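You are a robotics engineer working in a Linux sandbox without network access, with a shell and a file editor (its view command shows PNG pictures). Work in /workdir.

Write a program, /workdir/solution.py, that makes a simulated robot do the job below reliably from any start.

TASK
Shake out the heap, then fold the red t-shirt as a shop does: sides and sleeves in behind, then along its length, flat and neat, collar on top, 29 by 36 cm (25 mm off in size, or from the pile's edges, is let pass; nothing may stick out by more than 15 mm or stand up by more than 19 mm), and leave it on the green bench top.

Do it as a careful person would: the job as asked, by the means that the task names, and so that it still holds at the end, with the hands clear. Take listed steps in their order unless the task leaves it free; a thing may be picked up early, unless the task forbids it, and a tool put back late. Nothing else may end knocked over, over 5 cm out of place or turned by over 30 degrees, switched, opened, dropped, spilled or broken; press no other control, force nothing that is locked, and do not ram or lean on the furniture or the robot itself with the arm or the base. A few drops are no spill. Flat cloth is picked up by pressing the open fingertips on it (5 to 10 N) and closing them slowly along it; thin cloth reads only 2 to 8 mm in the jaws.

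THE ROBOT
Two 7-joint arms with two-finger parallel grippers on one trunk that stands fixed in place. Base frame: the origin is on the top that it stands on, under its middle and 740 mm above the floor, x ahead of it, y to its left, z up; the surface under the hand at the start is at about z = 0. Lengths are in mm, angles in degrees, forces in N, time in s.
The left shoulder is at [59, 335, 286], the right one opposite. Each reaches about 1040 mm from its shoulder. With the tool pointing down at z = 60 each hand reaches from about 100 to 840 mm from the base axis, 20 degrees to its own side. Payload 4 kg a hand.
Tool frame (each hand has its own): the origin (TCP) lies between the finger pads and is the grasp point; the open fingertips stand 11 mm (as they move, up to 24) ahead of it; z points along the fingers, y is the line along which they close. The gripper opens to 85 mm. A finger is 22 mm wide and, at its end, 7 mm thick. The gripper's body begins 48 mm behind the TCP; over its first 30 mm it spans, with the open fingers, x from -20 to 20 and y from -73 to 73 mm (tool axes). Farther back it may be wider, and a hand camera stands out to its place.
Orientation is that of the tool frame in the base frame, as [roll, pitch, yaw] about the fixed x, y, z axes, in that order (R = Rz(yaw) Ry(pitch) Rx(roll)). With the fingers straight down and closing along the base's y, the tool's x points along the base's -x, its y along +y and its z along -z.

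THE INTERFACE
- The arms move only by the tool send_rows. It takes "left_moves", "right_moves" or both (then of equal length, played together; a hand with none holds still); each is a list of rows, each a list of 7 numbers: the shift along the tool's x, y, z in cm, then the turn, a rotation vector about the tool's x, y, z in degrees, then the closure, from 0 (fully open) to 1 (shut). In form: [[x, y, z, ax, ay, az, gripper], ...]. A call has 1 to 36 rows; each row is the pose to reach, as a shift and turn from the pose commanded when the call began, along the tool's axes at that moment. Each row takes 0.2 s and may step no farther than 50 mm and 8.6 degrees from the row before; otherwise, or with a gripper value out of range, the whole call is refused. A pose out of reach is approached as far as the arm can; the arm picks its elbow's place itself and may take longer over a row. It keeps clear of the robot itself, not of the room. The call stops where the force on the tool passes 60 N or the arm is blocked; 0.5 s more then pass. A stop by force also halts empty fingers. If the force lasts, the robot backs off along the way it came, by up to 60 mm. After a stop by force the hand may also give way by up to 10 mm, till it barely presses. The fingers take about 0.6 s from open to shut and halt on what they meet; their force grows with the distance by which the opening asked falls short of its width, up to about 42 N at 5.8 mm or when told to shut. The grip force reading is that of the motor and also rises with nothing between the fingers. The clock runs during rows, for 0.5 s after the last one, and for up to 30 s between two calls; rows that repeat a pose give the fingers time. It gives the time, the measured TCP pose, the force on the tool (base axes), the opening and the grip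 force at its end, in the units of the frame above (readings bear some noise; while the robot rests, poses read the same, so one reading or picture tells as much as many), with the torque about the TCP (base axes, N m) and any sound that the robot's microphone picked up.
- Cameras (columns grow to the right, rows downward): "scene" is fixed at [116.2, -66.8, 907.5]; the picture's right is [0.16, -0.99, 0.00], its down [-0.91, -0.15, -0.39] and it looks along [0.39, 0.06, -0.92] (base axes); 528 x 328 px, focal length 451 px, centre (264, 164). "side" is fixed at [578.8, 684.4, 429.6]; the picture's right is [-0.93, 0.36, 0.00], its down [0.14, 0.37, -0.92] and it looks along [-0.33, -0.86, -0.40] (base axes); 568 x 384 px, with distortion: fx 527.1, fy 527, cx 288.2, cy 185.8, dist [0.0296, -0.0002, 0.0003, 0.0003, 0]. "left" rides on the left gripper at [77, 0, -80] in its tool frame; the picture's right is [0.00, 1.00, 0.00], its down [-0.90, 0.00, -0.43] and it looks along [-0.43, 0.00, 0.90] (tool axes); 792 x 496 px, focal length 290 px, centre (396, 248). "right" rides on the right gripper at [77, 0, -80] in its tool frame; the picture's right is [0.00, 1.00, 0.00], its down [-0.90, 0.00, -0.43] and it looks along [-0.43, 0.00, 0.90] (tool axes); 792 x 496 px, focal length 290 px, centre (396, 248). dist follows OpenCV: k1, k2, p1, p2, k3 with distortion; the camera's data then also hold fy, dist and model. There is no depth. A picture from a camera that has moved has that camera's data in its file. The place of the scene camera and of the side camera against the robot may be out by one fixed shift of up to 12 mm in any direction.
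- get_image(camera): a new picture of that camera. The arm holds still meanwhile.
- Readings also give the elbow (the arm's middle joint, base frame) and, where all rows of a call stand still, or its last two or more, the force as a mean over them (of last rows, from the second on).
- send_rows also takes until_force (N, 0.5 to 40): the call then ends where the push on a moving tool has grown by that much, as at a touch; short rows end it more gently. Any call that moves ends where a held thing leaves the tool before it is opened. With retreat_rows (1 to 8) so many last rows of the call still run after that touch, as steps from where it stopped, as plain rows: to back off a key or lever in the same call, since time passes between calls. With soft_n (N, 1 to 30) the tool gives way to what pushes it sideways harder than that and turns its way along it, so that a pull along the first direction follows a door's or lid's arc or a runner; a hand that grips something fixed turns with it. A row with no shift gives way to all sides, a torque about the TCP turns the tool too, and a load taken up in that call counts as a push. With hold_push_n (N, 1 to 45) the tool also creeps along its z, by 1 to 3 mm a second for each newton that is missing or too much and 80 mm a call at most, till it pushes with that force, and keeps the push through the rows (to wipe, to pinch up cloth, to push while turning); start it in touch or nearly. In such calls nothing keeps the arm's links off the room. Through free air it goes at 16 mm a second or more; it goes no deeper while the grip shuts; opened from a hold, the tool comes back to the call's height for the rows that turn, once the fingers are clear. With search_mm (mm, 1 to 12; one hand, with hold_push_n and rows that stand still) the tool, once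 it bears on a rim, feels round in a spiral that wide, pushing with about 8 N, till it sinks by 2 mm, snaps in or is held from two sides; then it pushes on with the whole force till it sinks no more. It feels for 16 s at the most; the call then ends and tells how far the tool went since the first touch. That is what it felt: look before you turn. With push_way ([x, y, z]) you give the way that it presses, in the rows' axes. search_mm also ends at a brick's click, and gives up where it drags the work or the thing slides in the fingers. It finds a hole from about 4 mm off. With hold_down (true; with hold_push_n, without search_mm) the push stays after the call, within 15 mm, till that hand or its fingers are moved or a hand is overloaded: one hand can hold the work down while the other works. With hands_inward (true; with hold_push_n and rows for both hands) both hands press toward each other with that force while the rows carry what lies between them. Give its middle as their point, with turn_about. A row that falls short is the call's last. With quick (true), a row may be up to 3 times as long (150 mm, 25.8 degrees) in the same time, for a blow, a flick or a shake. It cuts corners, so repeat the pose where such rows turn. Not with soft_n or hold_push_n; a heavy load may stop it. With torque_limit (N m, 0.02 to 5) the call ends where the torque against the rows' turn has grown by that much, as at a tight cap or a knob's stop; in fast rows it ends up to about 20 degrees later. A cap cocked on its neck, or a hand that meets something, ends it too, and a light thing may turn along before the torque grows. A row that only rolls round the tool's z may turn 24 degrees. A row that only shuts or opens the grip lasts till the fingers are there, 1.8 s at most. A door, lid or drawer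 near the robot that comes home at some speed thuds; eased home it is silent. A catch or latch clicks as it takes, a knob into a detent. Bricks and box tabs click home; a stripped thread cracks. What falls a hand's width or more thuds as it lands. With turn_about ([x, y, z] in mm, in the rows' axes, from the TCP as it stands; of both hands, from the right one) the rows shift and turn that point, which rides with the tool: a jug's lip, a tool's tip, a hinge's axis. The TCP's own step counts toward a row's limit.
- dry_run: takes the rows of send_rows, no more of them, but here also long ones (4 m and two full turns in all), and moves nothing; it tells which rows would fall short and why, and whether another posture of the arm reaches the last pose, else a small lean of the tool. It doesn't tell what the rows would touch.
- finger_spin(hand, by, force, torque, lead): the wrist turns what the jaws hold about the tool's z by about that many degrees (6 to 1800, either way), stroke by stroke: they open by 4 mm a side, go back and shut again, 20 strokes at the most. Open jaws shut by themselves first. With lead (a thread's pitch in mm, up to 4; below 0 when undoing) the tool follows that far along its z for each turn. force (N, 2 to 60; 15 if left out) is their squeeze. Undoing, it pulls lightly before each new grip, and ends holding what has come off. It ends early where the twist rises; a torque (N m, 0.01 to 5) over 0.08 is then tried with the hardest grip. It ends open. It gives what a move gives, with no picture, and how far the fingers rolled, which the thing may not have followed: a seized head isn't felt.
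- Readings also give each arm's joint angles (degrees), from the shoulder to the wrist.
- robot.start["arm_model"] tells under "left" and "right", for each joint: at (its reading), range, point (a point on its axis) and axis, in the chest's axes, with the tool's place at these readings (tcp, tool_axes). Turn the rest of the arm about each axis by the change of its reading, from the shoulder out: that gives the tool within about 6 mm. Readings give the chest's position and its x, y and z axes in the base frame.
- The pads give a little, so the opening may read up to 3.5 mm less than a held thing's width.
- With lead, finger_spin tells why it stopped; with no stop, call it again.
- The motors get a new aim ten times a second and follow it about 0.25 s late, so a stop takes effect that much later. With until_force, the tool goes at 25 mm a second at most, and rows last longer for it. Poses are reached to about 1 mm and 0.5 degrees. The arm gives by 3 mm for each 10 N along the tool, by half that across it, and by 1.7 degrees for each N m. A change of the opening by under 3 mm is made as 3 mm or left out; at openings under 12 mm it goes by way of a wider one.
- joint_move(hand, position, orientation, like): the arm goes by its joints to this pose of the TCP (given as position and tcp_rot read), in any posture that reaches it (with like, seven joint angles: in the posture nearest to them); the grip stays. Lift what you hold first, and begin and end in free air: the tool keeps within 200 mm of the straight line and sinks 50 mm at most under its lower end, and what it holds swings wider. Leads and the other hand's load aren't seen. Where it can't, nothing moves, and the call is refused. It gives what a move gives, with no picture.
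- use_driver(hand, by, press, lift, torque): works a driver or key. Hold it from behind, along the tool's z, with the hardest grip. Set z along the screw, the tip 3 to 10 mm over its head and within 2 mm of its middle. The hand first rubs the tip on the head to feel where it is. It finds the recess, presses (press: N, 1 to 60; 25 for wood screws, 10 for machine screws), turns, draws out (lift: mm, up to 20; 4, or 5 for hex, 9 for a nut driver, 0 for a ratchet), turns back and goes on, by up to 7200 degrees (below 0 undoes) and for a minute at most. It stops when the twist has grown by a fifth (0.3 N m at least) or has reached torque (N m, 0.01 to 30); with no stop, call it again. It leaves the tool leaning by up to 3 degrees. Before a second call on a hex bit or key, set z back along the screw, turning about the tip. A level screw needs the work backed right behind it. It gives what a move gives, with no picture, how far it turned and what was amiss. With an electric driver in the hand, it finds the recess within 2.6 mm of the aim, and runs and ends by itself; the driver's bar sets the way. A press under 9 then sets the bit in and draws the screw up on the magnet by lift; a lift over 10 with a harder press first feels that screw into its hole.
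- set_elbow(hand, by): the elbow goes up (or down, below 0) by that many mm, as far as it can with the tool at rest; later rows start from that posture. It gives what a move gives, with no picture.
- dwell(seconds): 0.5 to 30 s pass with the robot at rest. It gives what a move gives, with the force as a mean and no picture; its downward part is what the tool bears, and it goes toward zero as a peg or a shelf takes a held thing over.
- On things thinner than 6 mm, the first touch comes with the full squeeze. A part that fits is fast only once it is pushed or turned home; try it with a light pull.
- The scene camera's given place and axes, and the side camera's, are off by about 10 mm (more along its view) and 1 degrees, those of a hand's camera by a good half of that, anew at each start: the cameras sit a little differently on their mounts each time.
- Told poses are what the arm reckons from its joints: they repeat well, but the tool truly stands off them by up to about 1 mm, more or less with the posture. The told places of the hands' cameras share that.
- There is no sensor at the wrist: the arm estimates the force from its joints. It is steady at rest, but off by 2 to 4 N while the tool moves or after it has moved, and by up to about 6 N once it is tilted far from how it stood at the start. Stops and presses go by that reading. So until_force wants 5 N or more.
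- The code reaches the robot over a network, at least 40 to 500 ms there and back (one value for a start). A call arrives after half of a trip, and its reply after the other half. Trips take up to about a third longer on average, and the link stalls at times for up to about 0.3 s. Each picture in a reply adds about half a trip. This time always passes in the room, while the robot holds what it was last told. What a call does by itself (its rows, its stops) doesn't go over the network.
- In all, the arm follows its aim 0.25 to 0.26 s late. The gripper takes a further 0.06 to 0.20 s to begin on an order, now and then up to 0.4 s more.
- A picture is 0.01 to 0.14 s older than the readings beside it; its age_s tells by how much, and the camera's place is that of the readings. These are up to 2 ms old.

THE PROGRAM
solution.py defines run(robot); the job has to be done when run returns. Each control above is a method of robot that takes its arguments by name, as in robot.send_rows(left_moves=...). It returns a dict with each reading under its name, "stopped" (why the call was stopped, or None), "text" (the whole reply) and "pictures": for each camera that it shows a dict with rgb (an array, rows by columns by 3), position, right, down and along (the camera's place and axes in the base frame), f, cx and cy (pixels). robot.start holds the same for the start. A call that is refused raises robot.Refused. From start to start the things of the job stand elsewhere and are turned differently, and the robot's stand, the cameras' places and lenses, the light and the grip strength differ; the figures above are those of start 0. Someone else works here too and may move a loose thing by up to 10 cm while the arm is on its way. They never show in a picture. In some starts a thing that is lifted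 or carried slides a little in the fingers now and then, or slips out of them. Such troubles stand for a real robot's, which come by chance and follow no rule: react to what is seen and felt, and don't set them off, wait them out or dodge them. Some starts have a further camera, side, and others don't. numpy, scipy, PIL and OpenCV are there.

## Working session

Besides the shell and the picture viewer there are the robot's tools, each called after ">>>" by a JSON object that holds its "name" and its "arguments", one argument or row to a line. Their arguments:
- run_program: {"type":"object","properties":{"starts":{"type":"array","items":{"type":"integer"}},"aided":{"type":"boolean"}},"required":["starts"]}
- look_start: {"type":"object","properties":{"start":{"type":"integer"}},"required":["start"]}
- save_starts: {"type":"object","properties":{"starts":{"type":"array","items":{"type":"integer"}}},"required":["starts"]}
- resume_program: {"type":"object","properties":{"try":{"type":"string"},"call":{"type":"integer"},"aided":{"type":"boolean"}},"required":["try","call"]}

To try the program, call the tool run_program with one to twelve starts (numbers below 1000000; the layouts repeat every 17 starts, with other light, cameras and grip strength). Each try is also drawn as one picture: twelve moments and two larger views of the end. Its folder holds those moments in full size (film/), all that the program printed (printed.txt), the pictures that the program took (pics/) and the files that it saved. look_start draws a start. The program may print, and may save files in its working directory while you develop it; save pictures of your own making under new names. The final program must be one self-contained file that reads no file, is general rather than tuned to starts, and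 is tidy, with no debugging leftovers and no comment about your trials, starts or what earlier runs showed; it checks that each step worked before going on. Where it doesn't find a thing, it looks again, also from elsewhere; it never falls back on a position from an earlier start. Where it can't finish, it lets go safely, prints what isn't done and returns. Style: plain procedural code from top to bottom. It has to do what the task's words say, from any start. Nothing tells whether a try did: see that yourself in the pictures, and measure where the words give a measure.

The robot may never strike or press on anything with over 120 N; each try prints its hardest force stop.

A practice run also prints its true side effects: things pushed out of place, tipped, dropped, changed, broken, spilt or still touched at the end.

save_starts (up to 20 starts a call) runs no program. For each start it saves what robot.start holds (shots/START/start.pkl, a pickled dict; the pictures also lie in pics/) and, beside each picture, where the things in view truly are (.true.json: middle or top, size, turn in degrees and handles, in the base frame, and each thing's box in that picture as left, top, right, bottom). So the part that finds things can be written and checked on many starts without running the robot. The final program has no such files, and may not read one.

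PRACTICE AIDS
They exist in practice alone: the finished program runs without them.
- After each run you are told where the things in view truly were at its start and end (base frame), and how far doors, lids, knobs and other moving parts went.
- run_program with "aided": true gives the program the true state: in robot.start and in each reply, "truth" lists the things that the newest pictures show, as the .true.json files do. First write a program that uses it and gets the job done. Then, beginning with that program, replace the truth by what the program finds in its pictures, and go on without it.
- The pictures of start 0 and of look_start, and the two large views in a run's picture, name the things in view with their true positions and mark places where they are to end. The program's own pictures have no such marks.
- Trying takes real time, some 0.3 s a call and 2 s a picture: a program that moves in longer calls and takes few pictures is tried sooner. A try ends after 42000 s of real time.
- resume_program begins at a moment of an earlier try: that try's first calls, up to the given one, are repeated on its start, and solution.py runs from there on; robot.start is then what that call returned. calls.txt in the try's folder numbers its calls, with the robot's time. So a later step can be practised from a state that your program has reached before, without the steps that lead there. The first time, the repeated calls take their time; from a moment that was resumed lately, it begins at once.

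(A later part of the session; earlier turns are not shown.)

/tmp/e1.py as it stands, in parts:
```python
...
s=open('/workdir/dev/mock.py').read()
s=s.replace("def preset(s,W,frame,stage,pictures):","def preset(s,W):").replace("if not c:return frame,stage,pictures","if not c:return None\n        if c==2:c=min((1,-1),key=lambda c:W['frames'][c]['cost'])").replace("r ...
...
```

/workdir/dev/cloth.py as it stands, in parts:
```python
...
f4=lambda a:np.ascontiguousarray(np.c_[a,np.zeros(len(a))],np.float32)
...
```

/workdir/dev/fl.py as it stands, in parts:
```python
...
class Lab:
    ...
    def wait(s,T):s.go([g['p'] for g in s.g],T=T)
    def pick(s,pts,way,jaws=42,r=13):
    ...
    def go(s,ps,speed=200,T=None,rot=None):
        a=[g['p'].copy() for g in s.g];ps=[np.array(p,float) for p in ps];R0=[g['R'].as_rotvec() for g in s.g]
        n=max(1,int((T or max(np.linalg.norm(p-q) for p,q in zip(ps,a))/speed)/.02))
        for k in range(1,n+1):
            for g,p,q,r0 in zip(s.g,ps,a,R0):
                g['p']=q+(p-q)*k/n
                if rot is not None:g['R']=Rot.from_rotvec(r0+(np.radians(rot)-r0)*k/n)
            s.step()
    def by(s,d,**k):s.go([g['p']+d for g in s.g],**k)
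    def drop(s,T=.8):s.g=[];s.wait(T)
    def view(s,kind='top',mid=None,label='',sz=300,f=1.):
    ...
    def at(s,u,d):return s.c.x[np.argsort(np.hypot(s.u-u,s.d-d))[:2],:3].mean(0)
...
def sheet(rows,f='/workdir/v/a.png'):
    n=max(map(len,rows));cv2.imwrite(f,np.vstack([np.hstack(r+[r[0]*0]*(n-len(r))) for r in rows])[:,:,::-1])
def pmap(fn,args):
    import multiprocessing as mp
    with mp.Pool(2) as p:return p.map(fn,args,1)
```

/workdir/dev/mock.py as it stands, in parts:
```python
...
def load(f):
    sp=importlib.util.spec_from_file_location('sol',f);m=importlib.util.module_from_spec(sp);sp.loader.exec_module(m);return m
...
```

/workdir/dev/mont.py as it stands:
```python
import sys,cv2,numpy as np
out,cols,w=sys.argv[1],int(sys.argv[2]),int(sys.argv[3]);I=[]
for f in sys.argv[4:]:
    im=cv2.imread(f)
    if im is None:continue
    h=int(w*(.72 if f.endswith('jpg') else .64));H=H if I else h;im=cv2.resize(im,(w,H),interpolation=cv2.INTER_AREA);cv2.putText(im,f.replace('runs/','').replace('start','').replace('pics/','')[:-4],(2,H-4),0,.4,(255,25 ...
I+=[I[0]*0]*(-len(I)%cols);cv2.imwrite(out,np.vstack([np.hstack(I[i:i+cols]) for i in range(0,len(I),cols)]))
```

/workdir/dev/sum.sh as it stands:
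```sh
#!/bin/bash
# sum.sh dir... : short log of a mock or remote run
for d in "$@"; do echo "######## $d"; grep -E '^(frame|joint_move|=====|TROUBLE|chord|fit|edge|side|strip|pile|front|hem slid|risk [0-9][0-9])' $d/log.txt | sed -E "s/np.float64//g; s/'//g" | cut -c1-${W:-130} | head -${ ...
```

```bash
cd /workdir; cat dev/mock.py 2>/dev/null | head -400; ls runs runs/016_start105
```

```text
import sys,os,pickle,json,time,importlib.util,numpy as np,cv2
sys.path.insert(0,'/workdir/dev')
from kin import *
import cloth as CL
from cloth import f4,draw,soup
HB=np.array([[0,45,-60,28],[0,-45,-60,28],[0,0,-100,44],[80,0,-82,22],[-45,0,-110,24],[55,24,-155,26],[55,-24,-155,26],[0,0,-170,46],[0,0,-240,50],[0,0,-310,54]],float)
def tipz(w):return 11+53*(np.cos(np.arcsin((w/2-5.1)/57))-.755)
BT=np.array([[0,1,3],[0,3,2],[4,5,7],[4,7,6],[0,1,5],[0,5,4],[2,3,7],[2,7,6],[0,2,6],[0,6,4],[1,3,7],[1,7,5]])
BV=np.array([[a,b,c] for a in(-1,1) for b in(-1,1) for c in(-1,1)])
def box(c,h):return (c+BV*h)[BT]
def tube(a,b,r,n=10):
    a,b=np.array(a,float),np.array(b,float);d=(b-a)/np.linalg.norm(b-a);u=np.cross(d,[.3,.5,.81]);u/=np.linalg.norm(u);v=np.cross(d,u);t=np.linspace(0,2*np.pi,n+1);o=r*(np.outer(np.cos(t),u)+np.outer(np.sin(t),v));T=[]
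    m=max(1,int(np.linalg.norm(b-a)/70));L=np.linspace(a,b,m+1)
    for i in range(n):
        for p,q in zip(L,L[1:]):T+=[[p+o[i],p+o[i+1],q+o[i]],[q+o[i],q+o[i+1],p+o[i+1]]]
        T+=[[a,a+o[i],a+o[i+1]],[b,b+o[i],b+o[i+1]]]
    return np.array(T)
def heap(seed):
    f=f'/workdir/dev/heaps/{seed}.npy'
    if not os.path.exists(f):
        os.makedirs('/workdir/dev/heaps',exist_ok=True);c=CL.Cloth();rng=np.random.default_rng(seed)
        if seed%2:c.x[:,0]*=-1;c.x[:,2]=10-c.x[:,2]
        i=np.argsort(np.linalg.norm(c.P[:,:2]-c.P[rng.integers(c.n),:2],axis=1))[:2];a=c.x[i,:3].copy();m=a.mean(0)
        for k in range(170):c.step(i,a+(np.array([0,0,900])-m)*min(1,(k+1)/130))
        c.pl=f4(np.array([[0,0,1.]]+[[np.cos(t),np.sin(t),0] for t in np.arange(8)*np.pi/4]))
        for k in range(200):
            c.pd=np.float32([c.h/2]+[-max(120,330-4*k)]*8);c.step(i,a-m+[50*np.cos(k*.09),50*np.sin(k*.13),900-k*3.9])
        c.pl=c.pl[:1].copy();c.pd=c.pd[:1].copy()
        for k in range(60):c.step()
        np.save(f,c.x)
    return np.load(f)
class Robot:
    class Refused(Exception):pass
    def __init__(s,n,seed=0,aided=True,state=None,**ck):
        d=pickle.load(open(f'/workdir/shots/{n}/start.pkl','rb'));s.M=d['arm_model'];s.clock=0;s.aided=aided;s.rng=rng=np.random.default_rng(seed*100+n)
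        tr=json.load(open(f'/workdir/shots/{n}/pics/000_scene.true.json'))['things'];s.b=b=tr[0];a=np.radians(b['yaw'])
        s.u=np.array([np.cos(a),np.sin(a),0]);s.v=np.array([np.sin(a),-np.cos(a),0]);s.wall=s.v@b['top']+390;s.end=s.u@b['top']+639
        s.c=c=CL.Cloth(**(ck or (dict(bend=.0005,comp=.006,h=2.6,muc=.5,mut=.6) if os.environ.get('HUNG') else dict(h=2.6))));x=heap(seed)[:,:3];x=Rot.from_euler('z',rng.uniform(0,6.3)).apply(x-x.mean(0)*[1,1,0])+np.array(tr[1]['centre'])*[1,1,0];x-=s.v*max(0,(x@s.v).max()-s.wall+5);c.x=f4(x)
        if state is not None:c.x=f4(state(s))
        c.pl=f4(np.array([[0,0,1],-s.v]));c.pd=np.float32([c.h/2,-s.wall+2])
        s.q={h:np.array(d[h+'_joint angles']) for h in('left','right')};s.cmd={h:fk(s.M[h],s.q[h])[:2] for h in s.q};s.w={h:85. for h in s.q};s.g={h:85. for h in s.q};s.held={h:None for h in s.q};s.w0=dict(s.w)
        s.cams={k:v for k,v in d['pictures'].items() if k in('scene','side')};s.err={k:(rng.normal(0,3 if k in s.q else 7,3),Rot.from_rotvec(rng.normal(0,.3 if k in s.q else .6,3),degrees=True).as_matrix()) for k in d['pictures']}
        s.still=99;s.awake=0;s.film=[];s.ev=[];s.cpu=None;s.comp=0;s.lastsp=None;s.slip=float(os.environ.get('SLIP',0));s.lost=False;s.layers=1;s.sticky=None
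        s.fixed=np.array([[60,y,z,48] for y in(330,-330) for z in range(0,300,30)]+[[0,0,z,48] for z in(0,30,60,90)]+[[-.2*(z-90),0,z,22] for z in range(110,900,25)],float)
        s.start={**s.rep(),'arm_model':s.M,'chest position':[0,0,286.],'pictures':{k:s.pic(k) for k in d['pictures']}};s.cpu=time.process_time()
    def truth(s):
        c=s.c;x=c.x[:,:3].astype(float);m=np.zeros((400,400),np.uint8)
        for t in ((x[:,:2]-x[:,:2].mean(0))/4+200)[c.T].astype(np.int32):cv2.fillConvexPoly(m,t,1)
        A=c.P[c.T[c.side>0],:2];u,v=A[:,1]-A[:,0],A[:,2]-A[:,0];A=np.abs(u[:,0]*v[:,1]-u[:,1]*v[:,0]).sum()/2
        return [s.b,dict(name='red t-shirt',centre=x.mean(0).round().tolist(),own_corners=x[c.corners].round().tolist(),neck=x[c.neck].round().tolist(),top_z=round(x[:,2].max()),lies_open=round(m.sum()*16/A,2))]
    def rep(s,stopped=None):
        r={'stopped':stopped,'clock':round(s.clock,1),'pictures':{},'text':''}
        if s.aided:r['truth']=s.truth()
        F=s.forces()
        for h in s.q:
            p,Rm,P,A=fk(s.M[h],s.q[h]);r[h+'_position']=np.round(p,1).tolist();r[h+'_tcp_rot']=Rot.from_matrix(Rm).as_euler('xyz',degrees=True).round(1).tolist();r[h+'_force']=(F[h]+s.rng.normal(0,1.0,3)).round(1).tolist()
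            r[h+'_gripper_width']=round(max(s.w[h],4.3 if s.held[h] else 0),1);r[h+'_joint angles']=s.q[h].round(1).tolist();r[h+'_elbow']=P[3].tolist()
        s.cpu=time.process_time();return r
    def forces(s):
        F={h:np.zeros(3) for h in s.q}
        if all(s.held.values()):
            i,j=s.held['left'][0],s.held['right'][0];c=s.c;d=c.x[i,None,:3]-c.x[j,:3];L=np.linalg.norm(d,axis=2);e=(L-np.linalg.norm(c.P[i,None,:2]-c.P[j,:2],axis=2)*1.01).max()
            f=max(0,e)*.3*d.mean((0,1))/L.mean();F={'left':-f,'right':f}
        for h in s.q:
            p,Rm,_,_=fk(s.M[h],s.q[h]);F[h][2]+=max(0,3-(p+Rm[:,2]*tipz(s.w[h]))[2])*3.3
        return F
    def balls(s,h):
        p,Rm,P,A=fk(s.M[h],s.q[h]);B=[np.c_[p+HB[:,:3]@Rm.T,HB[:,3]]]
        for a,b in((P[5],P[3]),(P[3],P[1])):B.append(np.c_[np.linspace(a,b,7)[1:],[48]*6])
        return np.vstack(B),p,Rm
    def tick(s,T=.1):
        "advance 0.1 s to the present q"
        c=s.c;n=int(round(T/.02));B={h:s.balls(h) for h in s.q};pin=[];goal=[]
        for h in s.q:
            _,p,Rm=B[h];w=s.w[h];s.w[h]+=np.clip(s.g[h]-w,-140*T,140*T);loc=(c.x[:,:3]-p)@Rm
            if s.held[h] and s.w[h]>w and s.w[h]>9:s.held[h]=None
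            if s.w[h]<w and w>8 and not s.held[h]:
                tz=tipz(w);k=(np.abs(loc[:,0])<14)&(np.abs(loc[:,1])<w/2+3)&(loc[:,2]<tz+(1 if p[2]>45 else 4))&(loc[:,2]>tz-40)
                if k.any():
                    i=np.nonzero(k)[0];s.held[h]=(i,loc[i].copy(),w,p[2]<45);s.ev.append(f'{s.clock:.1f} {h} holds {len(i)} at {c.P[i].mean(0).round().tolist()} spread {np.ptp(c.P[i,:2],axis=0).round().tolist()}')
            if s.held[h] and s.slip and s.w[h]<1 and p[2]>80 and s.rng.random()<s.slip*T:s.held[h]=None;s.lost=True;s.ev.append(f'{s.clock:.1f} {h} SLIP')
            if s.held[h]:
                i,l,w0,flat=s.held[h];k=max(s.w[h],9)/w0;l2=l*[1,k,1];l2[:,2]+=tipz(s.w[h])-tipz(w0)
                if flat:l2[:,2]-=np.maximum(w0/2+3-np.abs(l[:,1]),0)*np.sqrt(max(0,1-k*k))*.9
                pin+=list(i);goal+=list(p+l2@Rm.T)
        if all(s.held.values()) and np.linalg.norm(s.forces()['left'][:2])>30:h=('left','right')[s.rng.integers(2)];s.held[h]=None;s.lost=True;s.ev.append(f'{s.clock:.1f} {h} TORN');pin=[];goal=[]
        sp=np.vstack([B['left'][0],B['right'][0],s.fixed]);old=s.lastsp if s.lastsp is not None else sp;s.lastsp=sp;s.clock+=T
        for h in s.q:
            b=B[h][0];gap=min((s.wall-b[:,:3]@s.v-b[:,3]).min(),(b[:,:3]@s.u-b[:,3]-s.end+1278).min(),(b[:,2]-b[:,3]).min())
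            if gap<0 and not(s.ev and 'HIT' in s.ev[-1]):s.ev.append(f'{s.clock:.1f} {h} HIT room {gap:.0f}')
        a,b=B['left'][0],B['right'][0];gap=(np.linalg.norm(a[:,None,:3]-b[:,:3],axis=2)-a[:,3:]-b[:,3]).min()
        if gap<0 and not(s.ev and 'HIT' in s.ev[-1]):s.ev.append(f'{s.clock:.1f} HIT arms {gap:.0f}')
        nearby=min(np.linalg.norm(c.x[::5,:3]-B[h][1],axis=1).min() for h in s.q)<70
        if pin or nearby:s.still=min(s.still,0)
        if s.still<.8:
            s.awake+=T;pin=np.array(pin,int);a=c.x[pin,:3].copy();x0=c.x.copy();sv=f4((sp-old)[:,:3]/T)
            for k in range(n):c.step(pin,a+(np.array(goal).reshape(-1,3)-a)*(k+1)/n,f4(old[:,:3]+(sp-old)[:,:3]*k/n),sv,np.float32(sp[:,3]-6))
            s.still=s.still+T if np.abs(c.x-x0).max()<3 else 0
    def enter(s):
        t=time.process_time()-s.cpu;s.comp+=t
        for k in range(int(np.ceil(min(t,3)/.1))):s.tick()
    def snap(s):
        cam=dict(position=np.array([380,0,2600.])+s.u*(s.end-640)*.5,right=-s.u,down=-s.v,along=np.array([0,0,-1.]),f=640,cx=160,cy=100);cam['position']=s.u*(s.end-500)+s.v*(s.wall-370)+[0,0,2600]
        im=s.render(cam,(320,220),True,thin=True);cv2.putText(im,f'{s.clock:.0f}',(2,12),0,.45,(255,255,255));s.film.append(im)
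    def send_rows(s,left_moves=None,right_moves=None,quick=False,hold_push_n=None,until_force=None,**k):
        s.enter();mv={h:np.array(m) for h,m in(('left',left_moves),('right',right_moves)) if m is not None};n=len(list(mv.values())[0]);c0=dict(s.cmd);stop=None
        for h,m in mv.items():
            z=np.vstack([np.zeros(7),m]);R=Rot.from_rotvec(z[:,3:6],degrees=True);k=3 if quick else 1;da=np.degrees((R[:-1].inv()*R[1:]).magnitude()).max();dp=np.linalg.norm(np.diff(z[:,:3],axis=0),axis=1).max()
            if n>36 or len(m)!=n or dp>5*k or da>8.6*k or m[:,6].min()<0 or m[:,6].max()>1:raise s.Refused(f'row too long {dp} {da}')
        for i in range(n):
            q1={};dq=0
            for h,m in mv.items():
                p=c0[h][0]+c0[h][1]@m[i,:3]*10;R=c0[h][1]@Rot.from_rotvec(m[i,3:6],degrees=True).as_matrix();s.g[h]=85*(1-m[i,6])
                if hold_push_n:p[2]=1-R[2,2]*tipz(s.g[h])
                q1[h],e=ik(s.M[h],s.q[h],p,R,8);s.cmd[h]=(p,R) if e<3 else fk(s.M[h],q1[h])[:2];dq=max(dq,np.abs(q1[h]-s.q[h]).max())
                if e>5 and not(s.ev and 'SHORT' in s.ev[-1]):s.ev.append(f'{s.clock:.1f} {h} SHORT {e:.0f} {q1[h].round()}')
            k=max(2,int(np.ceil(dq/7.5)));q0=dict(s.q)
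            for j in range(k):
                for h in q1:s.q[h]=q0[h]+(q1[h]-q0[h])*(j+1)/k
                s.tick()
            f=max(np.linalg.norm(x) for x in s.forces().values())
            if f>60 or(until_force and f>until_force):stop='force';break
            if s.lost:stop='the held thing left the tool';s.lost=False;break
        if stop:s.cmd={h:fk(s.M[h],s.q[h])[:2] for h in s.q}
        for j in range(6):s.tick()
        s.snap();return s.rep(stop)
    def dwell(s,seconds):
        s.enter()
        for j in range(int(seconds*10)):s.tick()
        return s.rep()
    def set_elbow(s,hand,by):
        s.enter();m=s.M[hand];q=s.q[hand];p,R,P,A=fk(m,q);z0=P[3,2];sg=np.sign(by)
        for it in range(150):
            _,_,P,A=fk(m,q);nv=np.linalg.svd(jac(p,P,A))[2][-1];z=[fk(m,q+nv*d)[2][3,2] for d in(1.5,-1.5)];k=int(np.argmax(np.array(z)*sg))
            if (z[k]-P[3,2])*sg<=0 or (P[3,2]-z0)*sg>=abs(by):break
            q,_=ik(m,q+nv*(1.5,-1.5)[k],p,R)
        s.q[hand]=q
        for j in range(16):s.tick()
        return s.rep()
    def joint_move(s,hand,position,orientation,like):
        s.enter();s.q[hand],e=ik(s.M[hand],np.array(like,float),np.array(position),Rot.from_euler('xyz',orientation,degrees=True).as_matrix(),60);s.lastsp=None
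        for j in range(50):s.tick()
        return s.rep()
    def render(s,cam,size,tint=False,thin=False):
        W,H=size;X,Y=np.meshgrid((np.arange(W,dtype=np.float32)-cam['cx'])/cam['f'],(np.arange(H,dtype=np.float32)-cam['cy'])/cam['f']);o=cam['position']
        comp=lambda a:X*np.float32(cam['right']@a)+Y*np.float32(cam['down']@a)+np.float32(cam['along']@a)
        du,dv,dz=comp(s.u),comp(s.v),comp(np.array([0,0,1.]));t=np.where(dz<-1e-4,-o[2]/np.minimum(dz,-1e-4),1e5);tw=np.where(dv>1e-4,(s.wall-o@s.v)/np.maximum(dv,1e-4),1e5);tt=np.minimum(t,tw)
        U,Vv,Z=o@s.u+du*tt,o@s.v+dv*tt,o[2]+dz*tt;lab=np.where(tw<t,np.where(Z<240,1,2),np.where((Vv<s.wall-780)|(U<s.end-1278)|(tt>9e4),3,np.where(U>s.end,4,0)))
        img=np.float32([[72,102,72,0],[66,32,10,0],[112,108,80,0],[80,72,55,0],[100,48,22,0]])[lab];zb=(1/tt).astype(np.float32)
        if not thin:
            if not hasattr(s,'tex'):s.tex=sum(cv2.resize(s.rng.normal(0,a,(n,n)).astype(np.float32),(700,700),interpolation=cv2.INTER_CUBIC) for n,a in((15,.05),(40,.035),(100,.025),(250,.012)))
            img*=(1+cv2.remap(s.tex,np.float32(U/3+350),np.float32(Vv/3+350),1,borderMode=cv2.BORDER_REFLECT))[...,None]
        CL.draw_cloth(s.c,cam,img,zb,tint);parts=[(tube([0,0,0],[0,0,90],48),120),(tube([0,0,90],[-160,0,900],16),70),(tube(s.u*(s.end-1140)+s.v*(s.wall-263),s.u*(s.end-1140)+s.v*(s.wall-263)+[0,0,60],105),[50,68,105])]
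        for h in s.q:
            p,Rm,P,A=fk(s.M[h],s.q[h]);w=s.w[h];tz=tipz(w);k=.3 if thin else 1
            parts+=[(tube(P[0]*[1,1,0],P[1]+[0,0,40],46),170),(tube(P[1],P[3],46*k),170),(tube(P[3],P[5],44*k),170),(tube(P[5],p-Rm[:,2]*142,42*k),170)]
            G=[tube([0,0,-142],[0,0,-66],30*k)]+[box(np.array([0,g*(w/2+4),tz-19]),[11,4,19]) for g in(1,-1)]+[tube([0,g*(w/2+10),tz-38],[0,g*(w/4+42),-62],12) for g in(1,-1)]
            if np.linalg.norm(p-o)>130:G+=[box(np.array([80,0,-85]),[14,14,14]),box(np.array([50,0,-155]),[28*k,45*k,12])]
            parts.append((np.vstack(G)@Rm.T+p,35))
        for T,col in parts:
            n=np.cross(T[:,1]-T[:,0],T[:,2]-T[:,0]);sh=.6+.4*np.abs(n@[.3,.25,.92])/(np.linalg.norm(n,axis=1)+1e-9);draw(cam,T.reshape(-1,3),np.repeat(sh[:,None]*np.ones(3)*col,3,0),np.arange(T.size//3).reshape(-1,3),img,zb)
        if not thin:img=cv2.GaussianBlur(img,(0,0),.8)+s.rng.normal(0,2,(H,W,1)).astype(np.float32)
        return np.ascontiguousarray(img[...,:3].clip(0,255).astype(np.uint8))
    def pic(s,k):
        if k in s.q:
            p,R,_,_=fk(s.M[k],s.q[k]);cam=dict(position=p+R@[77,0,-80],right=R@[0,1.,0],down=R@[-.9021,0,-.4315],along=R@[-.4315,0,.9021],f=289.5,cx=396.,cy=248.);size=(792,496)
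        else:cam={a:b for a,b in s.cams[k].items() if a not in('rgb','dist')};R=np.eye(3);size=s.cams[k]['rgb'].shape[1::-1]
        d,E=s.err[k];E=R@E@R.T;true={**cam,'position':cam['position']+R@d,**{a:E@cam[a] for a in('right','down','along')}}
        return {**cam,'age_s':.05,'rgb':s.render(true,size)}
    def get_image(s,camera):
        s.enter();s.tick();r={'stopped':None,'pictures':{camera:s.pic(camera)}}
        if s.aided:r['truth']=s.truth()
        s.cpu=time.process_time();return r
    def preset(s,W):
        c=int(os.environ.get('HUNG',0))
        if not c:return None
        if c==2:c=min((1,-1),key=lambda c:W['frames'][c]['cost'])
        frame=W['frames'][c];P=s.c.P;L=P[:,1].max();t=P[:,0]+135;z=3+1.6*P[:,2]+np.clip(-t/8+.5,0,1)*(7-3.2*P[:,2]);b=np.abs(t);E=frame['extent']
        if E<500:z=np.where(t>2*E-501,z+6*np.clip((E-t)/8+.5,0,1),z);z=np.where(t>E,3-1.6*P[:,2],z);b=np.where(t>E,2*E-b,b)
        xy=frame['origin']+np.c_[b,c*(P[:,1]-L+358)]@frame['axes'];s.c.x=f4(np.c_[xy,z]);s.c.v*=0
        for k in range(40):s.c.step()
        return frame
    def savefilm(s,f,cols=5,last=40):
        F=s.film[-last:] or [np.zeros((220,320,3),np.uint8)];F=F+[F[0]*0]*(-len(F)%cols);cv2.imwrite(f,np.vstack([np.hstack(F[i:i+cols]) for i in range(0,len(F),cols)])[:,:,::-1])
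def load(f):
    sp=importlib.util.spec_from_file_location('sol',f);m=importlib.util.module_from_spec(sp);sp.loader.exec_module(m);return m
if __name__=='__main__':
    m=load(os.path.abspath(sys.argv[1]));n,seed=int(sys.argv[2]),int(sys.argv[3]);d=f'/workdir/loc/{n}_{seed}';os.makedirs(d,exist_ok=True);os.chdir(d);os.system('rm -f *')
    r=Robot(n,seed);t0=time.time()
    try:m.run(r)
    finally:
        r.savefilm('film.png');print(*r.ev,sep='\n');print('clock',round(r.clock),'awake',round(r.awake),'compute',round(r.comp,1),'real',round(time.time()-t0))
runs:
002_start1
003_start0
004_start0
004_start1
004_start12
004_start13
004_start14
004_start16
004_start3
004_start4
004_start5
004_start6
004_start7
004_start9
005_start0
005_start11
005_start12
005_start2
005_start5
005_start9
006_start0
006_start11
006_start12
006_start2
006_start5
006_start9
007_start0
007_start11
007_start12
007_start2
007_start5
007_start9
008_start0
008_start11
008_start16
008_start2
008_start5
008_start9
009_start0
009_start11
009_start16
009_start2
009_start5
009_start9
010_start11
010_start12
010_start13
010_start2
010_start5
010_start9
011_start11
012_start2
013_start17
013_start22
013_start23
013_start26
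013_start29
013_start30
014_start0
014_start1
014_start12
014_start13
014_start14
014_start16
014_start3
014_start4
014_start5
014_start6
014_start7
014_start9
016_start105
016_start106
016_start115
016_start116
016_start34
016_start40

runs/016_start105:
calls.txt
film
film.png
log.txt
pics
printed.txt
s01.jpg
s02.jpg
s03.jpg
s04.jpg
s05.jpg
s06.jpg
s07.jpg
s08.jpg
s09.jpg
s10.jpg
s11.jpg
s12.jpg
s13.jpg
s14.jpg
solution.py
```

```bash
cd /workdir; grep -E "TS" runs/016_start34/log.txt | tail -3 | cut -c1-900; echo; grep -E "TS" runs/016_start105/log.txt | tail -2 | cut -c1-900; cat runs/016_start34/printed.txt | tail -20 | cut -c1-600; W=160 dev/sum.sh runs/016_start34 runs/016_start105
```

```text
    TS {'name': 'red t-shirt', 'centre': [356.0, -333.0, 11.0], 'corners': [[189.0, -203.0, 6.0], [242.0, -519.0, 21.0], [525.0, -459.0, 2.0], [469.0, -155.0, 14.0]], 'top_z': 44.0, 'own_corners': [[449.0, -469.0, 12.0], [317.0, -473.0, 10.0], [407.0, -400.0, 15.0], [331.0, -336.0, 5.0]], 'lies_open': 0.29, 'neck': [383.0, -499.0, 4.0]}
    TS {'name': 'red t-shirt', 'centre': [356.0, -333.0, 11.0], 'corners': [[189.0, -202.0, 4.0], [242.0, -519.0, 21.0], [525.0, -459.0, 2.0], [477.0, -159.0, 25.0]], 'top_z': 44.0, 'own_corners': [[449.0, -469.0, 12.0], [317.0, -473.0, 10.0], [407.0, -400.0, 15.0], [331.0, -336.0, 5.0]], 'lies_open': 0.29, 'neck': [383.0, -499.0, 4.0]}
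    TS {'name': 'red t-shirt', 'centre': [356.0, -333.0, 11.0], 'corners': [[189.0, -202.0, 4.0], [242.0, -519.0, 20.0], [525.0, -459.0, 2.0], [477.0, -158.0, 22.0]], 'top_z': 38.0, 'own_corners': [[449.0, -469.0, 12.0], [317.0, -473.0, 10.0], [407.0, -400.0, 15.0], [331.0, -336.0, 5.0]], 'lies_open': 0.29, 'neck': [384.0, -498.0, 2.0]}

    TS {'name': 'red t-shirt', 'centre': [283.0, 317.0, 14.0], 'corners': [[124.0, 189.0, 14.0], [407.0, 157.0, 13.0], [430.0, 455.0, 6.0], [136.0, 492.0, 2.0]], 'top_z': 48.0, 'own_corners': [[228.0, 487.0, 7.0], [414.0, 466.0, 15.0], [329.0, 325.0, 17.0], [247.0, 299.0, 12.0]], 'lies_open': 0.28, 'neck': [294.0, 485.0, 9.0]}
    TS {'name': 'red t-shirt', 'centre': [283.0, 317.0, 14.0], 'corners': [[125.0, 188.0, 14.0], [408.0, 155.0, 11.0], [430.0, 455.0, 6.0], [136.0, 492.0, 2.0]], 'top_z': 47.0, 'own_corners': [[228.0, 487.0, 7.0], [415.0, 466.0, 15.0], [329.0, 325.0, 17.0], [247.0, 299.0, 12.0]], 'lies_open': 0.28, 'neck': [292.0, 488.0, 6.0]}
The shirt is shaken out and folded.
######## runs/016_start34
frame 1 {cost: 6, origin: [175, -184], angle: 9, extent: 530} [590, 495]
frame -1 {cost: 24, origin: [190, 104], angle: -30, extent: 530} [435, 590]
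frame 0 {cost: 12, origin: [210, -100], angle: -6, extent: 500} [465, 545]
frame 0 {cost: 9, origin: [145, -196], angle: 0, extent: 513} [565, 565]
===== {folds: 0, hangs: 0, stuck: 0} 20.1
chord 342 4.3
chord 598 3.9
===== {folds: 0, hangs: 0, stuck: 0} 143.7
fit [(457, (0.61), [12, 187, -282]), (446, (0.65), [157, 234, 236]), (416, (0.61), [75, 393, -109])]
chord 626 2.0
===== {folds: 0, hangs: 0, stuck: 0} 207.2
fit [(1174, (1.0), [195, 183, 264]), (820, (0.77), [349, 204, -403]), (440, (0.52), [131, 471, 49])]
edge [187, -51] bow 12 share 1.0
front 0.001
side 1 0.0 0.72 turn 157
side -1 1.0 1.0 turn -6
===== {folds: 0, hangs: 1, stuck: 0} 241.7
fit [(1452, (0.98), [186, 304, 193]), (826, (0.7), [339, 215, -469]), (397, (0.48), [123, 543, -65])]
edge [-23, 1] bow 10 share 0.98
front 0.045
side 1 0.0 0.0 turn 142
side -1 1.0 1.0 turn 2
===== {folds: 0, hangs: 2, stuck: 0} 275.6
fit [(1467, (1.0), [188, 281, 192]), (757, (0.67), [342, 222, -473]), (345, (0.45), [125, 535, -61])]
edge [-6, 2] bow 7 share 1.0
front -0.029
===== {folds: 1, hangs: 2, stuck: 0} 299.6
strip [686, 286] [15, 8] [9, 2] widths [292, 284, 279, 279, 283, 283, 283, 280, 276]
hem slid [2, -14]
hem slid [2, 6]
===== {folds: 2, hangs: 2, stuck: 0} 367.5
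pile [352, 304] [2, 2] [14, 1] widths [305, 303, 304, 302]
######## runs/016_start105
frame 1 {cost: 209, origin: [105, 152], angle: -3, extent: 396} [390, 420]
frame -1 {cost: 205, origin: [115, 152], angle: -3, extent: 400} [380, 410]
frame 0 {cost: 125, origin: [135, 128], angle: 6, extent: 375} [415, 335]
frame 0 {cost: 93, origin: [95, 164], angle: -6, extent: 418} [380, 455]
===== {folds: 0, hangs: 0, stuck: 0} 18.2
chord 505 6.5
chord 516 2.4
chord 524 7.2
===== {folds: 0, hangs: 0, stuck: 0} 180.1
fit [(608, (0.71), [344, 35, -182]), (536, (0.63), [189, 75, 496]), (252, (0.42), [59, 357, 31])]
edge [145, 55] bow 14 share 0.71
front 0.001
side 1 1.0 0.89 turn 17
side -1 0.0 0.0 turn -177
===== {folds: 0, hangs: 2, stuck: 0} 216.5
fit [(860, (0.9), [352, 169, -205]), (721, (0.8), [191, 139, 478]), (374, (0.48), [51, 402, 39])]
edge [66, 9] bow 5 share 0.9
front -0.041
side 1 0.7 1.0 turn 3
side -1 0.0 0.0 turn 179
===== {folds: 0, hangs: 3, stuck: 0} 250.6
fit [(970, (0.99), [-2, 241, -213]), (505, (0.51), [66, 482, 57]), (554, (0.66), [202, 118, 447])]
edge [38, 44] bow 32 share 0.99
front 0.026
side 1 0.95 1.0 turn -1
side -1 0.0 0.0 turn 180
joint_move left [415, 347, 450, -93, 85, 0, 0] [-3, 4, -1, 73, 0, 99, 96] 292.1
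===== {folds: 0, hangs: 4, stuck: 0} 293.4
fit [(983, (1.0), [-1, 249, -215]), (544, (0.52), [68, 492, 68]), (539, (0.7), [172, 297, 478])]
edge [6, 27] bow 5 share 1.0
front -0.041
===== {folds: 1, hangs: 4, stuck: 0} 314.9
strip [688, 293] [16, 3] [9, 8] widths [269, 274, 280, 288, 291, 292, 295, 289, 281]
hem slid [10, -2]
hem slid [5, 17]
hem slid [6, 7]
hem slid [4, 0]
risk 11 strain 0.0 left room 7 row 6 at [183, 525, 25, -176, 42, -10, 3]
risk 18 strain 0.0 arms 0 row/balls [4, 12, 12] at [140, 196, 6, -168, 26, 0, 0] [390, 175, 6, 182, 26, 0, 0]
===== {folds: 2, hangs: 4, stuck: 0} 370.9
pile [333, 306] [1, 8] [8, 2] widths [303, 309, 311, 292]
```

View /workdir/runs/016_start34/film.png

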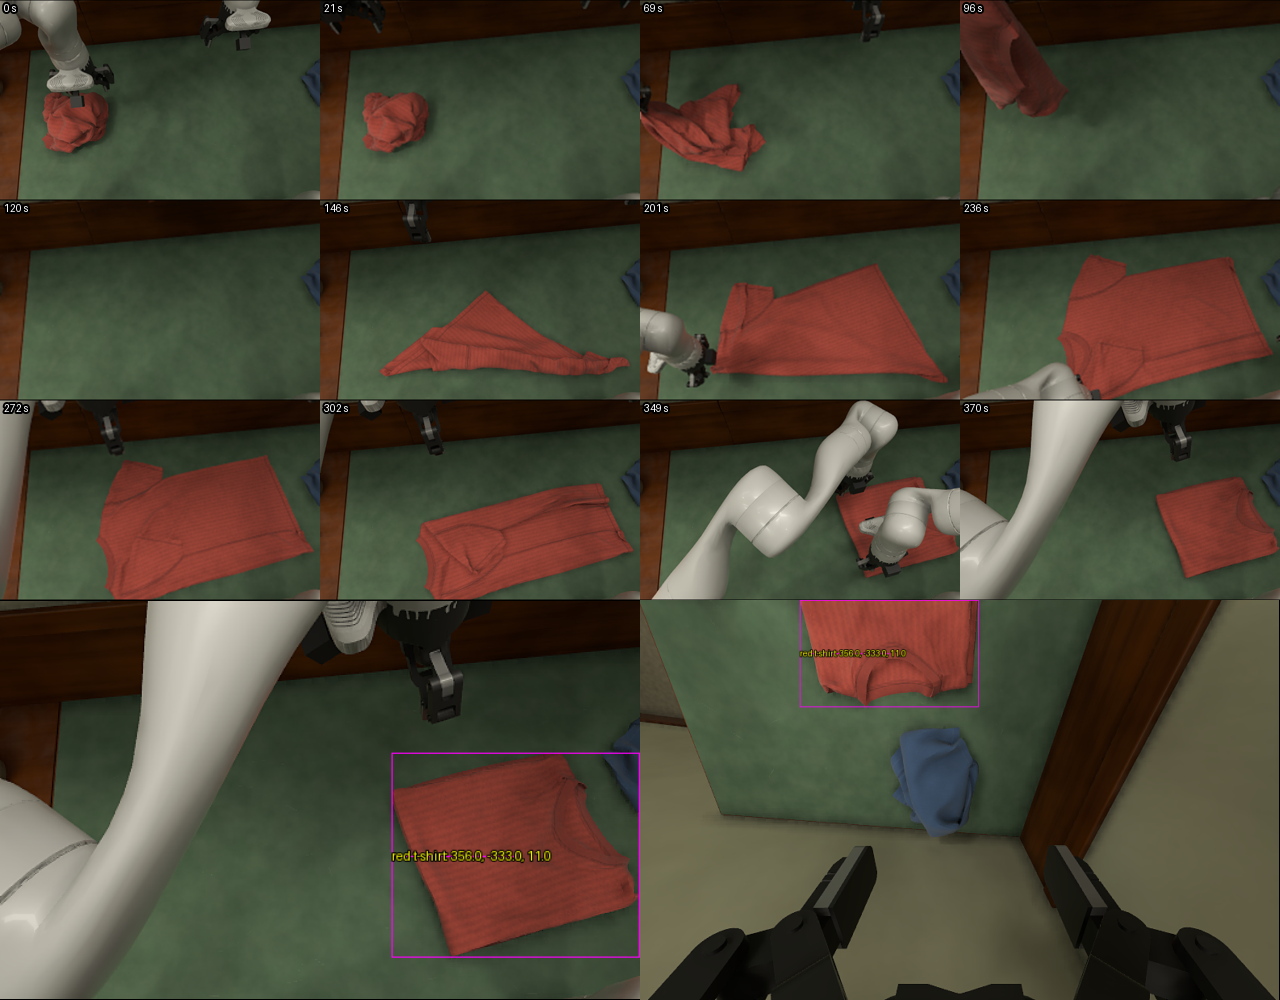

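```bash
cd /workdir; grep -n -A3 "^#lay_down" runs/016_start105/log.txt | tail -24 | cut -c1-170; cat > dev/x8.py <<'E'
import sys;sys.path.insert(0,'/workdir/dev')
from fl import *
import pickle,os
K=dict(bend=.0005,comp=.006,h=2.6,muc=.5,mut=.6)
def hung():
    L=Lab(**K);c=L.c;c.x=f4(np.c_[-c.P[:,0],-L.d,c.h*(1.1+.55*c.P[:,2])]);c.v*=0;L.wait(.3)
    L.pick([(153,-66),(166,-650)],[1,0])
    for g in L.g:g['l']=g['l']
    y=[g['p'][1] for g in L.g]
    L.go([(0,y[0]-20,590),(0,y[1]+20,590)],235);L.go([(0,y[0]-5,590),(0,y[1]+5,590)],T=.5)
    for d in(-110,110,-110,110):L.by([0,0,d],T=.2)
    L.wait(1.5);return L
if not os.path.exists('/tmp/hung.pkl'):pickle.dump(hung(),open('/tmp/hung.pkl','wb'))
def lay(a):
    name,D,path=a;L=pickle.load(open('/tmp/hung.pkl','rb'));c=L.c
    dx=path[0][0];c.x[:,0]+=dx
    for g in L.g:g['p'][0]+=dx
    c.pl=f4(np.array([[0,0,1.],[-1,0,0]]));c.pd=np.float32([c.h/2,-D+2]);y=[-66+4,-650-4]
    low=c.x[:,2].min()
    for p in path[1:]:
        L.go([(p[0],yy,p[1]) for yy in y],p[2] if len(p)>2 else 235)
    L.drop(.6);x=c.x
    tip=L.at(366,186);sl=(L.u>250);hem=L.at(247,678)
    t=f'{name} E {x[sl,0].max():.0f} tip {tip[0]:.0f} hem {hem[0]:.0f} top {x[x[:,0]>150,2].max():.0f}'
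    L.view('top',[230,-339,0],t,300,.62);L.view('bot',[230,-339,0],'',300,.62);print(t,'low',round(low),flush=True);return L.ims,L
if __name__=='__main__':
    A=[('old',433,[(240,590),(420,410),(390,380),(100,40),(20,7,130),(10,8)]),
       ('neutral',433,[(240,590),(405,410),(20,25),(10,8,130)]),
       ('taut20',433,[(240,590),(405,410),(100,125),(20,20,130),(10,8)]),
       ('high',433,[(240,590),(405,435),(100,130),(20,20,130),(10,8)]),
       ('high2',433,[(280,590),(405,435),(355,420),(100,120),(20,20,130),(10,8)]),
       ('steep',433,[(340,590),(405,500),(405,420),(100,125),(20,20,130),(10,8)])]
    R=pmap(lay,A);sheet([[r[0][0] for r in R[:3]]+[R[0][0][1]],[r[0][0] for r in R[3:]]+[R[3][0][1]]])
E
time OMP_NUM_THREADS=1 python3 dev/x8.py
```

```text
235:#lay_down:1038 rows 31 clock 211.2 dt 7.0 real 167 miss 1  
236-    l [141, 463, 110, 87, 38, 0, -3] F [-0.6, 0.1, -0.5] w 38.4 q [-59, 7, 4, 140, -2, 44, -22]
237-    r [109, -160, 110, 87, 38, 0, -2] F [1.0, 2.4, 0.1] w 37.9 q [96, 7, 21, 140, 0, 42, 12]
238-    T [[202, 461, 4], [492, 429, 2], [380, -50, 1], [297, -67, 15]] [232, -175, 2] 0.66 37.0
--
269:#lay_down:1036 rows 1 clock 235.2 dt 0.8 real 16 miss 0  
270-    l [349, 423, 590, 87, 0, 0, -2] F [1.6, -1.3, -1.2] w 3.6 q [-50, -15, -15, 66, -12, 100, -58]
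271-    r [320, -139, 590, 87, 0, 0, -2] F [0.1, 1.1, -2.6] w 3.6 q [62, -12, 15, 65, 9, 100, 44]
272-    T [[345, 457, 217], [367, 456, 545], [350, -90, 386], [286, -64, 115]] [335, -168, 465] 0.15 606.0
--
277:#lay_down:1038 rows 32 clock 244.3 dt 7.3 real 159 miss 1  
278-    l [140, 443, 110, 87, 38, 0, -2] F [-1.0, 1.1, -1.6] w 37.6 q [-83, 10, -28, 139, 4, 47, -35]
279-    r [110, -137, 110, 87, 38, 0, -2] F [0.3, 1.5, 0.0] w 38.4 q [102, 6, 26, 140, -2, 38, 13]
280-    T [[458, 455, 2], [210, 464, 8], [334, -86, 10], [342, -82, 1]] [236, -187, 2] 0.63 31.0
--
312:#lay_down:1036 rows 1 clock 272.9 dt 0.8 real 18 miss 1  
313-    l [349, 424, 590, -93, 0, 0, -1] F [0.7, 0.1, -1.2] w 3.1 q [-107, 24, -144, 66, 39, 110, 78]
314-    r [320, -143, 590, 87, 0, 0, -2] F [0.8, 1.6, -2.6] w 3.1 q [71, -14, 18, 65, 13, 100, 40]
315-    T [[364, 460, 526], [334, 464, 246], [284, -47, 105], [337, -108, 429]] [324, -183, 443] 0.14 611.0
--
320:#lay_down:1038 rows 32 clock 282.8 dt 7.2 real 169 miss 3  
321-    l [140, 444, 110, -93, 38, 0, -2] F [-1.7, 0.3, -0.4] w 37.9 q [-118, 40, -89, 139, 36, 61, 94]
322-    r [110, -141, 110, 87, 38, 0, -2] F [-0.8, 2.6, -0.2] w 38.4 q [111, 8, 38, 141, -4, 38, 16]
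323-    T [[228, 464, 5], [477, 456, 2], [329, -54, 1], [291, -95, 11]] [254, -198, 2] 0.68 31.0
neutral E 387 tip 286 hem 397 top 16 low 72
old E 397 tip 298 hem 395 top 16 low 72
taut20 E 387 tip 286 hem 395 top 16 low 72
high E 398 tip 309 hem 388 top 17 low 72
high2 E 385 tip 314 hem 348 top 16 low 72
steep E 429 tip 354 hem 395 top 16 low 72
real	0m22.772s
user	0m36.668s
sys	0m0.240s
```

```bash
cd /workdir; for s in 105 106 40 34; do echo == $s; grep -E "^frame (1|-1)" runs/016_start$s/log.txt; grep -A3 -E "^#lay_down:1038" runs/016_start$s/log.txt | grep -E "^    (l|r|T)" | sed -E 's/ F .*//' | paste - - - | cut -c1-200; done; python3 dev/mont.py v/b.png 4 400 runs/016_start105/s0[6-9].jpg runs/016_start105/s1[0-3].jpg
```

```text
== 105
frame 1 {'cost': 209, 'origin': [105, 152], 'angle': -3, 'extent': 396} [390, 420]
frame -1 {'cost': 205, 'origin': [115, 152], 'angle': -3, 'extent': 400} [380, 410]
    l [136, 461, 110, 99, 38, 1, 0]	    r [74, -135, 110, 85, 38, 4, 6]	    T [[450, 394, 2], [153, 466, 1], [349, 19, 31], [400, -109, 1]] [70, -158, 7] 0.55 53.0
    l [141, 463, 110, 87, 38, 0, -3]	    r [109, -160, 110, 87, 38, 0, -2]	    T [[202, 461, 4], [492, 429, 2], [380, -50, 1], [297, -67, 15]] [232, -175, 2] 0.66 37.0
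    l [140, 443, 110, 87, 38, 0, -2]	    r [110, -137, 110, 87, 38, 0, -2]	    T [[458, 455, 2], [210, 464, 8], [334, -86, 10], [342, -82, 1]] [236, -187, 2] 0.63 31.0
    l [140, 444, 110, -93, 38, 0, -2]	    r [110, -141, 110, 87, 38, 0, -2]	    T [[228, 464, 5], [477, 456, 2], [329, -54, 1], [291, -95, 11]] [254, -198, 2] 0.68 31.0
== 106
frame 1 {'cost': 82, 'origin': [120, 164], 'angle': -15, 'extent': 510} [560, 400]
frame -1 {'cost': 109, 'origin': [115, 176], 'angle': -12, 'extent': 418} [450, 410]
    l [292, 588, 110, 69, 38, 0, 0]	    r [12, -136, 110, 46, 38, 7, -3]	    T [[300, 534, 6], [394, 184, 1], [-24, -144, 19], [585, 181, 2]] [331, -102, 2] 0.63 34.0
    l [186, 459, 110, 78, 38, 0, 0]	    r [55, -150, 110, 67, 38, -2, 3]	    T [[198, 446, 13], [558, 338, 2], [346, -159, 9], [260, -84, 7]] [180, -228, 2] 0.74 29.0
    l [186, 459, 110, 78, 38, 0, 0]	    r [61, -124, 110, 76, 38, 4, 7]	    T [[544, 419, 3], [280, 461, 13], [267, -105, 7], [334, -73, 1]] [183, -185, 2] 0.71 22.0
    l [186, 461, 110, 78, 38, 0, 0]	    r [62, -117, 110, 80, 38, 4, 12]	    T [[257, 466, 8], [545, 417, 2], [328, -65, 1], [246, -97, 6]] [209, -184, 2] 0.72 24.0
    l [186, 461, 110, 78, 38, 0, 0]	    r [61, -123, 110, 77, 38, 4, 10]	    T [[550, 406, 2], [262, 465, 7], [271, -97, 12], [324, -73, 1]] [186, -186, 2] 0.72 30.0
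    l [184, 451, 110, 78, 38, 0, 0]	    r [64, -112, 110, 83, 38, 5, 13]	    T [[246, 461, 8], [548, 394, 2], [323, -84, 2], [208, -105, 10]] [207, -194, 2] 0.73 35.0
== 40
frame 1 {'cost': 10, 'origin': [165, -160], 'angle': 15, 'extent': 530} [590, 435]
frame -1 {'cost': 64, 'origin': [130, -148], 'angle': 0, 'extent': 490} [530, 530]
    l [72, 160, 110, -78, 38, 0, 0]	    r [243, -643, 110, -78, 38, 0, -3]	    T [[190, -594, 7], [434, -212, 12], [100, 169, 12], [577, -257, 2]] [407, 72, 2] 0.62 35.0
    l [92, 149, 110, -75, 38, 0, -2]	    r [257, -464, 110, -72, 38, 2, -4]	    T [[268, -457, 22], [633, -308, 2], [584, 233, 1], [290, 78, 12]] [209, 242, 2] 0.8 27.0
    l [98, 130, 110, -75, 38, 0, -2]	    r [252, -445, 110, -73, 38, 0, -2]	    T [[630, -385, 2], [337, -444, 7], [301, 122, 7], [592, 133, 1]] [242, 205, 2] 0.77 21.0
== 34
frame 1 {'cost': 6, 'origin': [175, -184], 'angle': 9, 'extent': 530} [590, 495]
frame -1 {'cost': 24, 'origin': [190, 104], 'angle': -30, 'extent': 530} [435, 590]
    l [262, 293, 110, 84, 38, 0, -2]	    r [178, -495, 110, -96, 38, 0, -1]	    T [[270, 322, 4], [508, -49, 2], [221, -462, 9], [330, 174, 24]] [298, -155, 2] 0.32 51.0
    l [259, 263, 110, 84, 38, 0, -2]	    r [181, -465, 110, -96, 38, 0, -2]	    T [[589, -329, 12], [156, -447, 2], [478, -65, 1], [547, 200, 16]] [295, 241, 2] 0.63 25.0
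    l [139, 109, 110, 98, 38, 0, -1]	    r [230, -474, 110, -81, 38, 0, -2]	    T [[301, -482, 16], [603, -454, 15], [659, 82, 4], [318, 66, 17]] [289, 170, 2] 0.78 23.0
    l [139, 112, 110, 99, 38, 0, -1]	    r [231, -477, 110, -81, 38, 0, -2]	    T [[605, -449, 2], [310, -474, 21], [339, 75, 18], [633, 101, 12]] [284, 170, 2] 0.77 28.0
```

View /workdir/v/b.png

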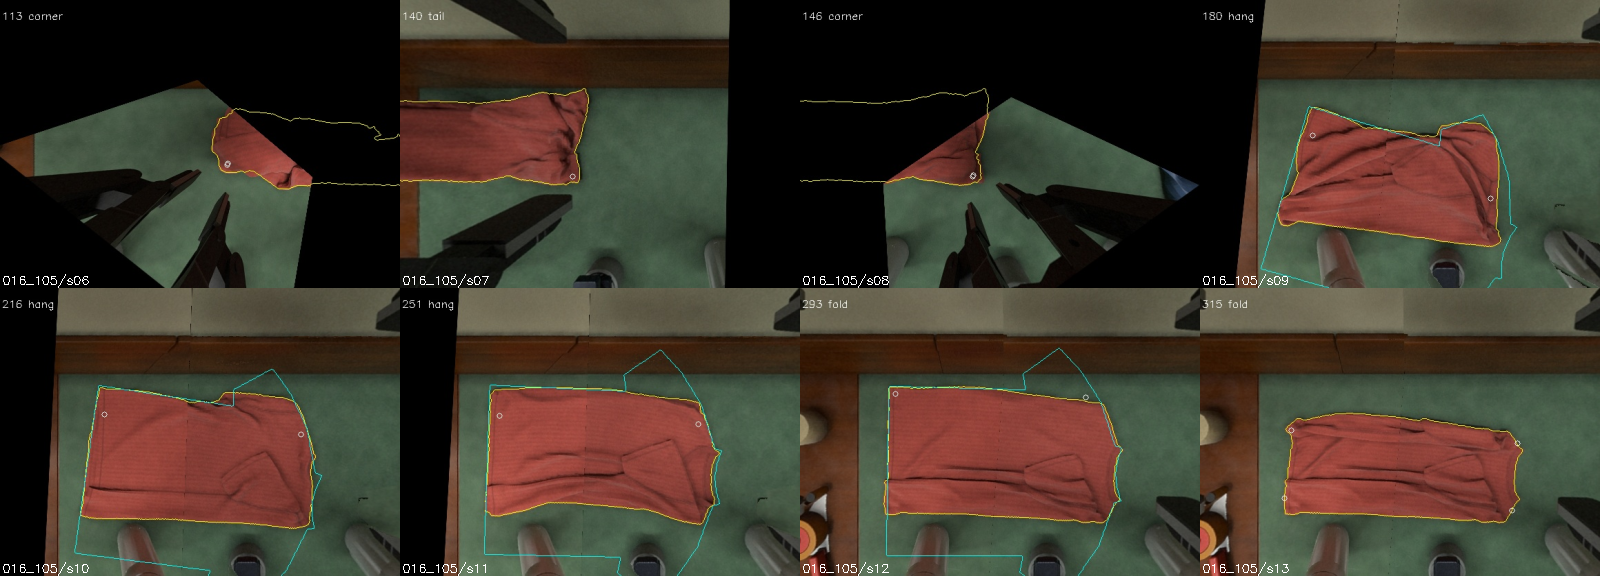

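```bash
cd /workdir; cat > dev/x8.py <<'E'
import sys;sys.path.insert(0,'/workdir/dev')
from fl import *
import pickle,os
K0=dict(bend=.0005,comp=.006,h=2.6,muc=.5,mut=.6,drag=.0015,damp=.6)
def hung(k):
    f='/tmp/hung_%s.pkl'%'_'.join(f'{a}{b}' for a,b in k.items())
    if os.path.exists(f):return pickle.load(open(f,'rb'))
    L=Lab(**{**K0,**k});c=L.c;c.x=f4(np.c_[-c.P[:,0],-L.d,c.h*(1.1+.55*c.P[:,2])]);c.v*=0;L.wait(.3)
    L.pick([(153,-66),(166,-650)],[1,0])
    y=[g['p'][1] for g in L.g]
    L.go([(0,y[0]-20,590),(0,y[1]+20,590)],235);L.go([(0,y[0]-5,590),(0,y[1]+5,590)],T=.5)
    for d in(-110,110,-110,110):L.by([0,0,d],T=.2)
    L.wait(1.5);pickle.dump(L,open(f,'wb'));return L
def lay(a):
    name,D,path,k=a;L=hung(k);c=L.c
    dx=path[0][0];c.x[:,0]+=dx
    for g in L.g:g['p'][0]+=dx
    c.pl=f4(np.array([[0,0,1.],[-1,0,0]]));c.pd=np.float32([c.h/2,-D+2]);y=[-66+4,-650-4]
    low=c.x[:,2].min();cl=L.at(289,290)
    for p in path[1:]:
        if len(p)==1:L.wait(p[0]);continue
        L.go([(q,yy,p[1]) for yy,q in zip(y,np.broadcast_to(p[0],2))],p[2] if len(p)>2 else 235)
    L.drop(.6);x=c.x
    tip=L.at(366,186);sl=(L.u>200)&(L.d<330);hem=L.at(247,678)
    t=f'{name} E {x[sl,0].max():.0f} tip {tip[0]:.0f} lo {L.at(289,290)[0]:.0f} hem {hem[0]:.0f} top {x[x[:,0]>150,2].max():.0f}'
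    L.view('top',[230,-339,0],t,300,.62);L.view('bot',[230,-339,0],'',300,.62);print(k,t,'low',round(low),cl.round(),flush=True);return L.ims,L
OLD=[(240,590),((410,380),400),(380,370),(100,40),(20,7,130),(10,8)]
if __name__=='__main__':
    A=[('old',423,OLD,k) for k in [{},dict(mut=.3),dict(mut=1.),dict(bend=.003),dict(bend=.003,mut=.3),dict(drag=.006),dict(damp=3),dict(bend=.003,comp=.1),dict(bend=.01,comp=.02),dict(muc=.2)]]
    R=pmap(lay,A);sheet([[r[0][0] for r in R[:5]],[r[0][0] for r in R[5:]]])
E
time OMP_NUM_THREADS=1 python3 dev/x8.py
```

```text
{'mut': 0.3} old E 388 tip 289 lo 351 hem 341 top 21 low 72 [ 234. -275.  154.]
{} old E 389 tip 278 lo 352 hem 370 top 18 low 72 [ 229. -280.  153.]
{'mut': 1.0} old E 389 tip 268 lo 345 hem 369 top 18 low 73 [ 228. -277.  153.]
{'bend': 0.003} old E 390 tip 280 lo 347 hem 385 top 13 low 72 [ 241. -276.  154.]
{'bend': 0.003, 'mut': 0.3} old E 384 tip 288 lo 346 hem 311 top 12 low 72 [ 243. -277.  153.]
{'drag': 0.006} old E 385 tip 262 lo 329 hem 394 top 22 low 72 [ 235. -268.  154.]
{'bend': 0.003, 'comp': 0.1} old E 384 tip 288 lo 360 hem 389 top 38 low 82 [ 235. -275.  165.]
{'damp': 3} old E 384 tip 259 lo 330 hem 392 top 21 low 71 [ 238. -273.  153.]
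{'bend': 0.01, 'comp': 0.02} old E 388 tip 273 lo 346 hem 396 top 18 low 77 [ 237. -276.  156.]
{'muc': 0.2} old E 391 tip 274 lo 353 hem 375 top 20 low 74 [ 228. -278.  154.]
real	1m3.622s
user	2m1.727s
sys	0m0.461s
```

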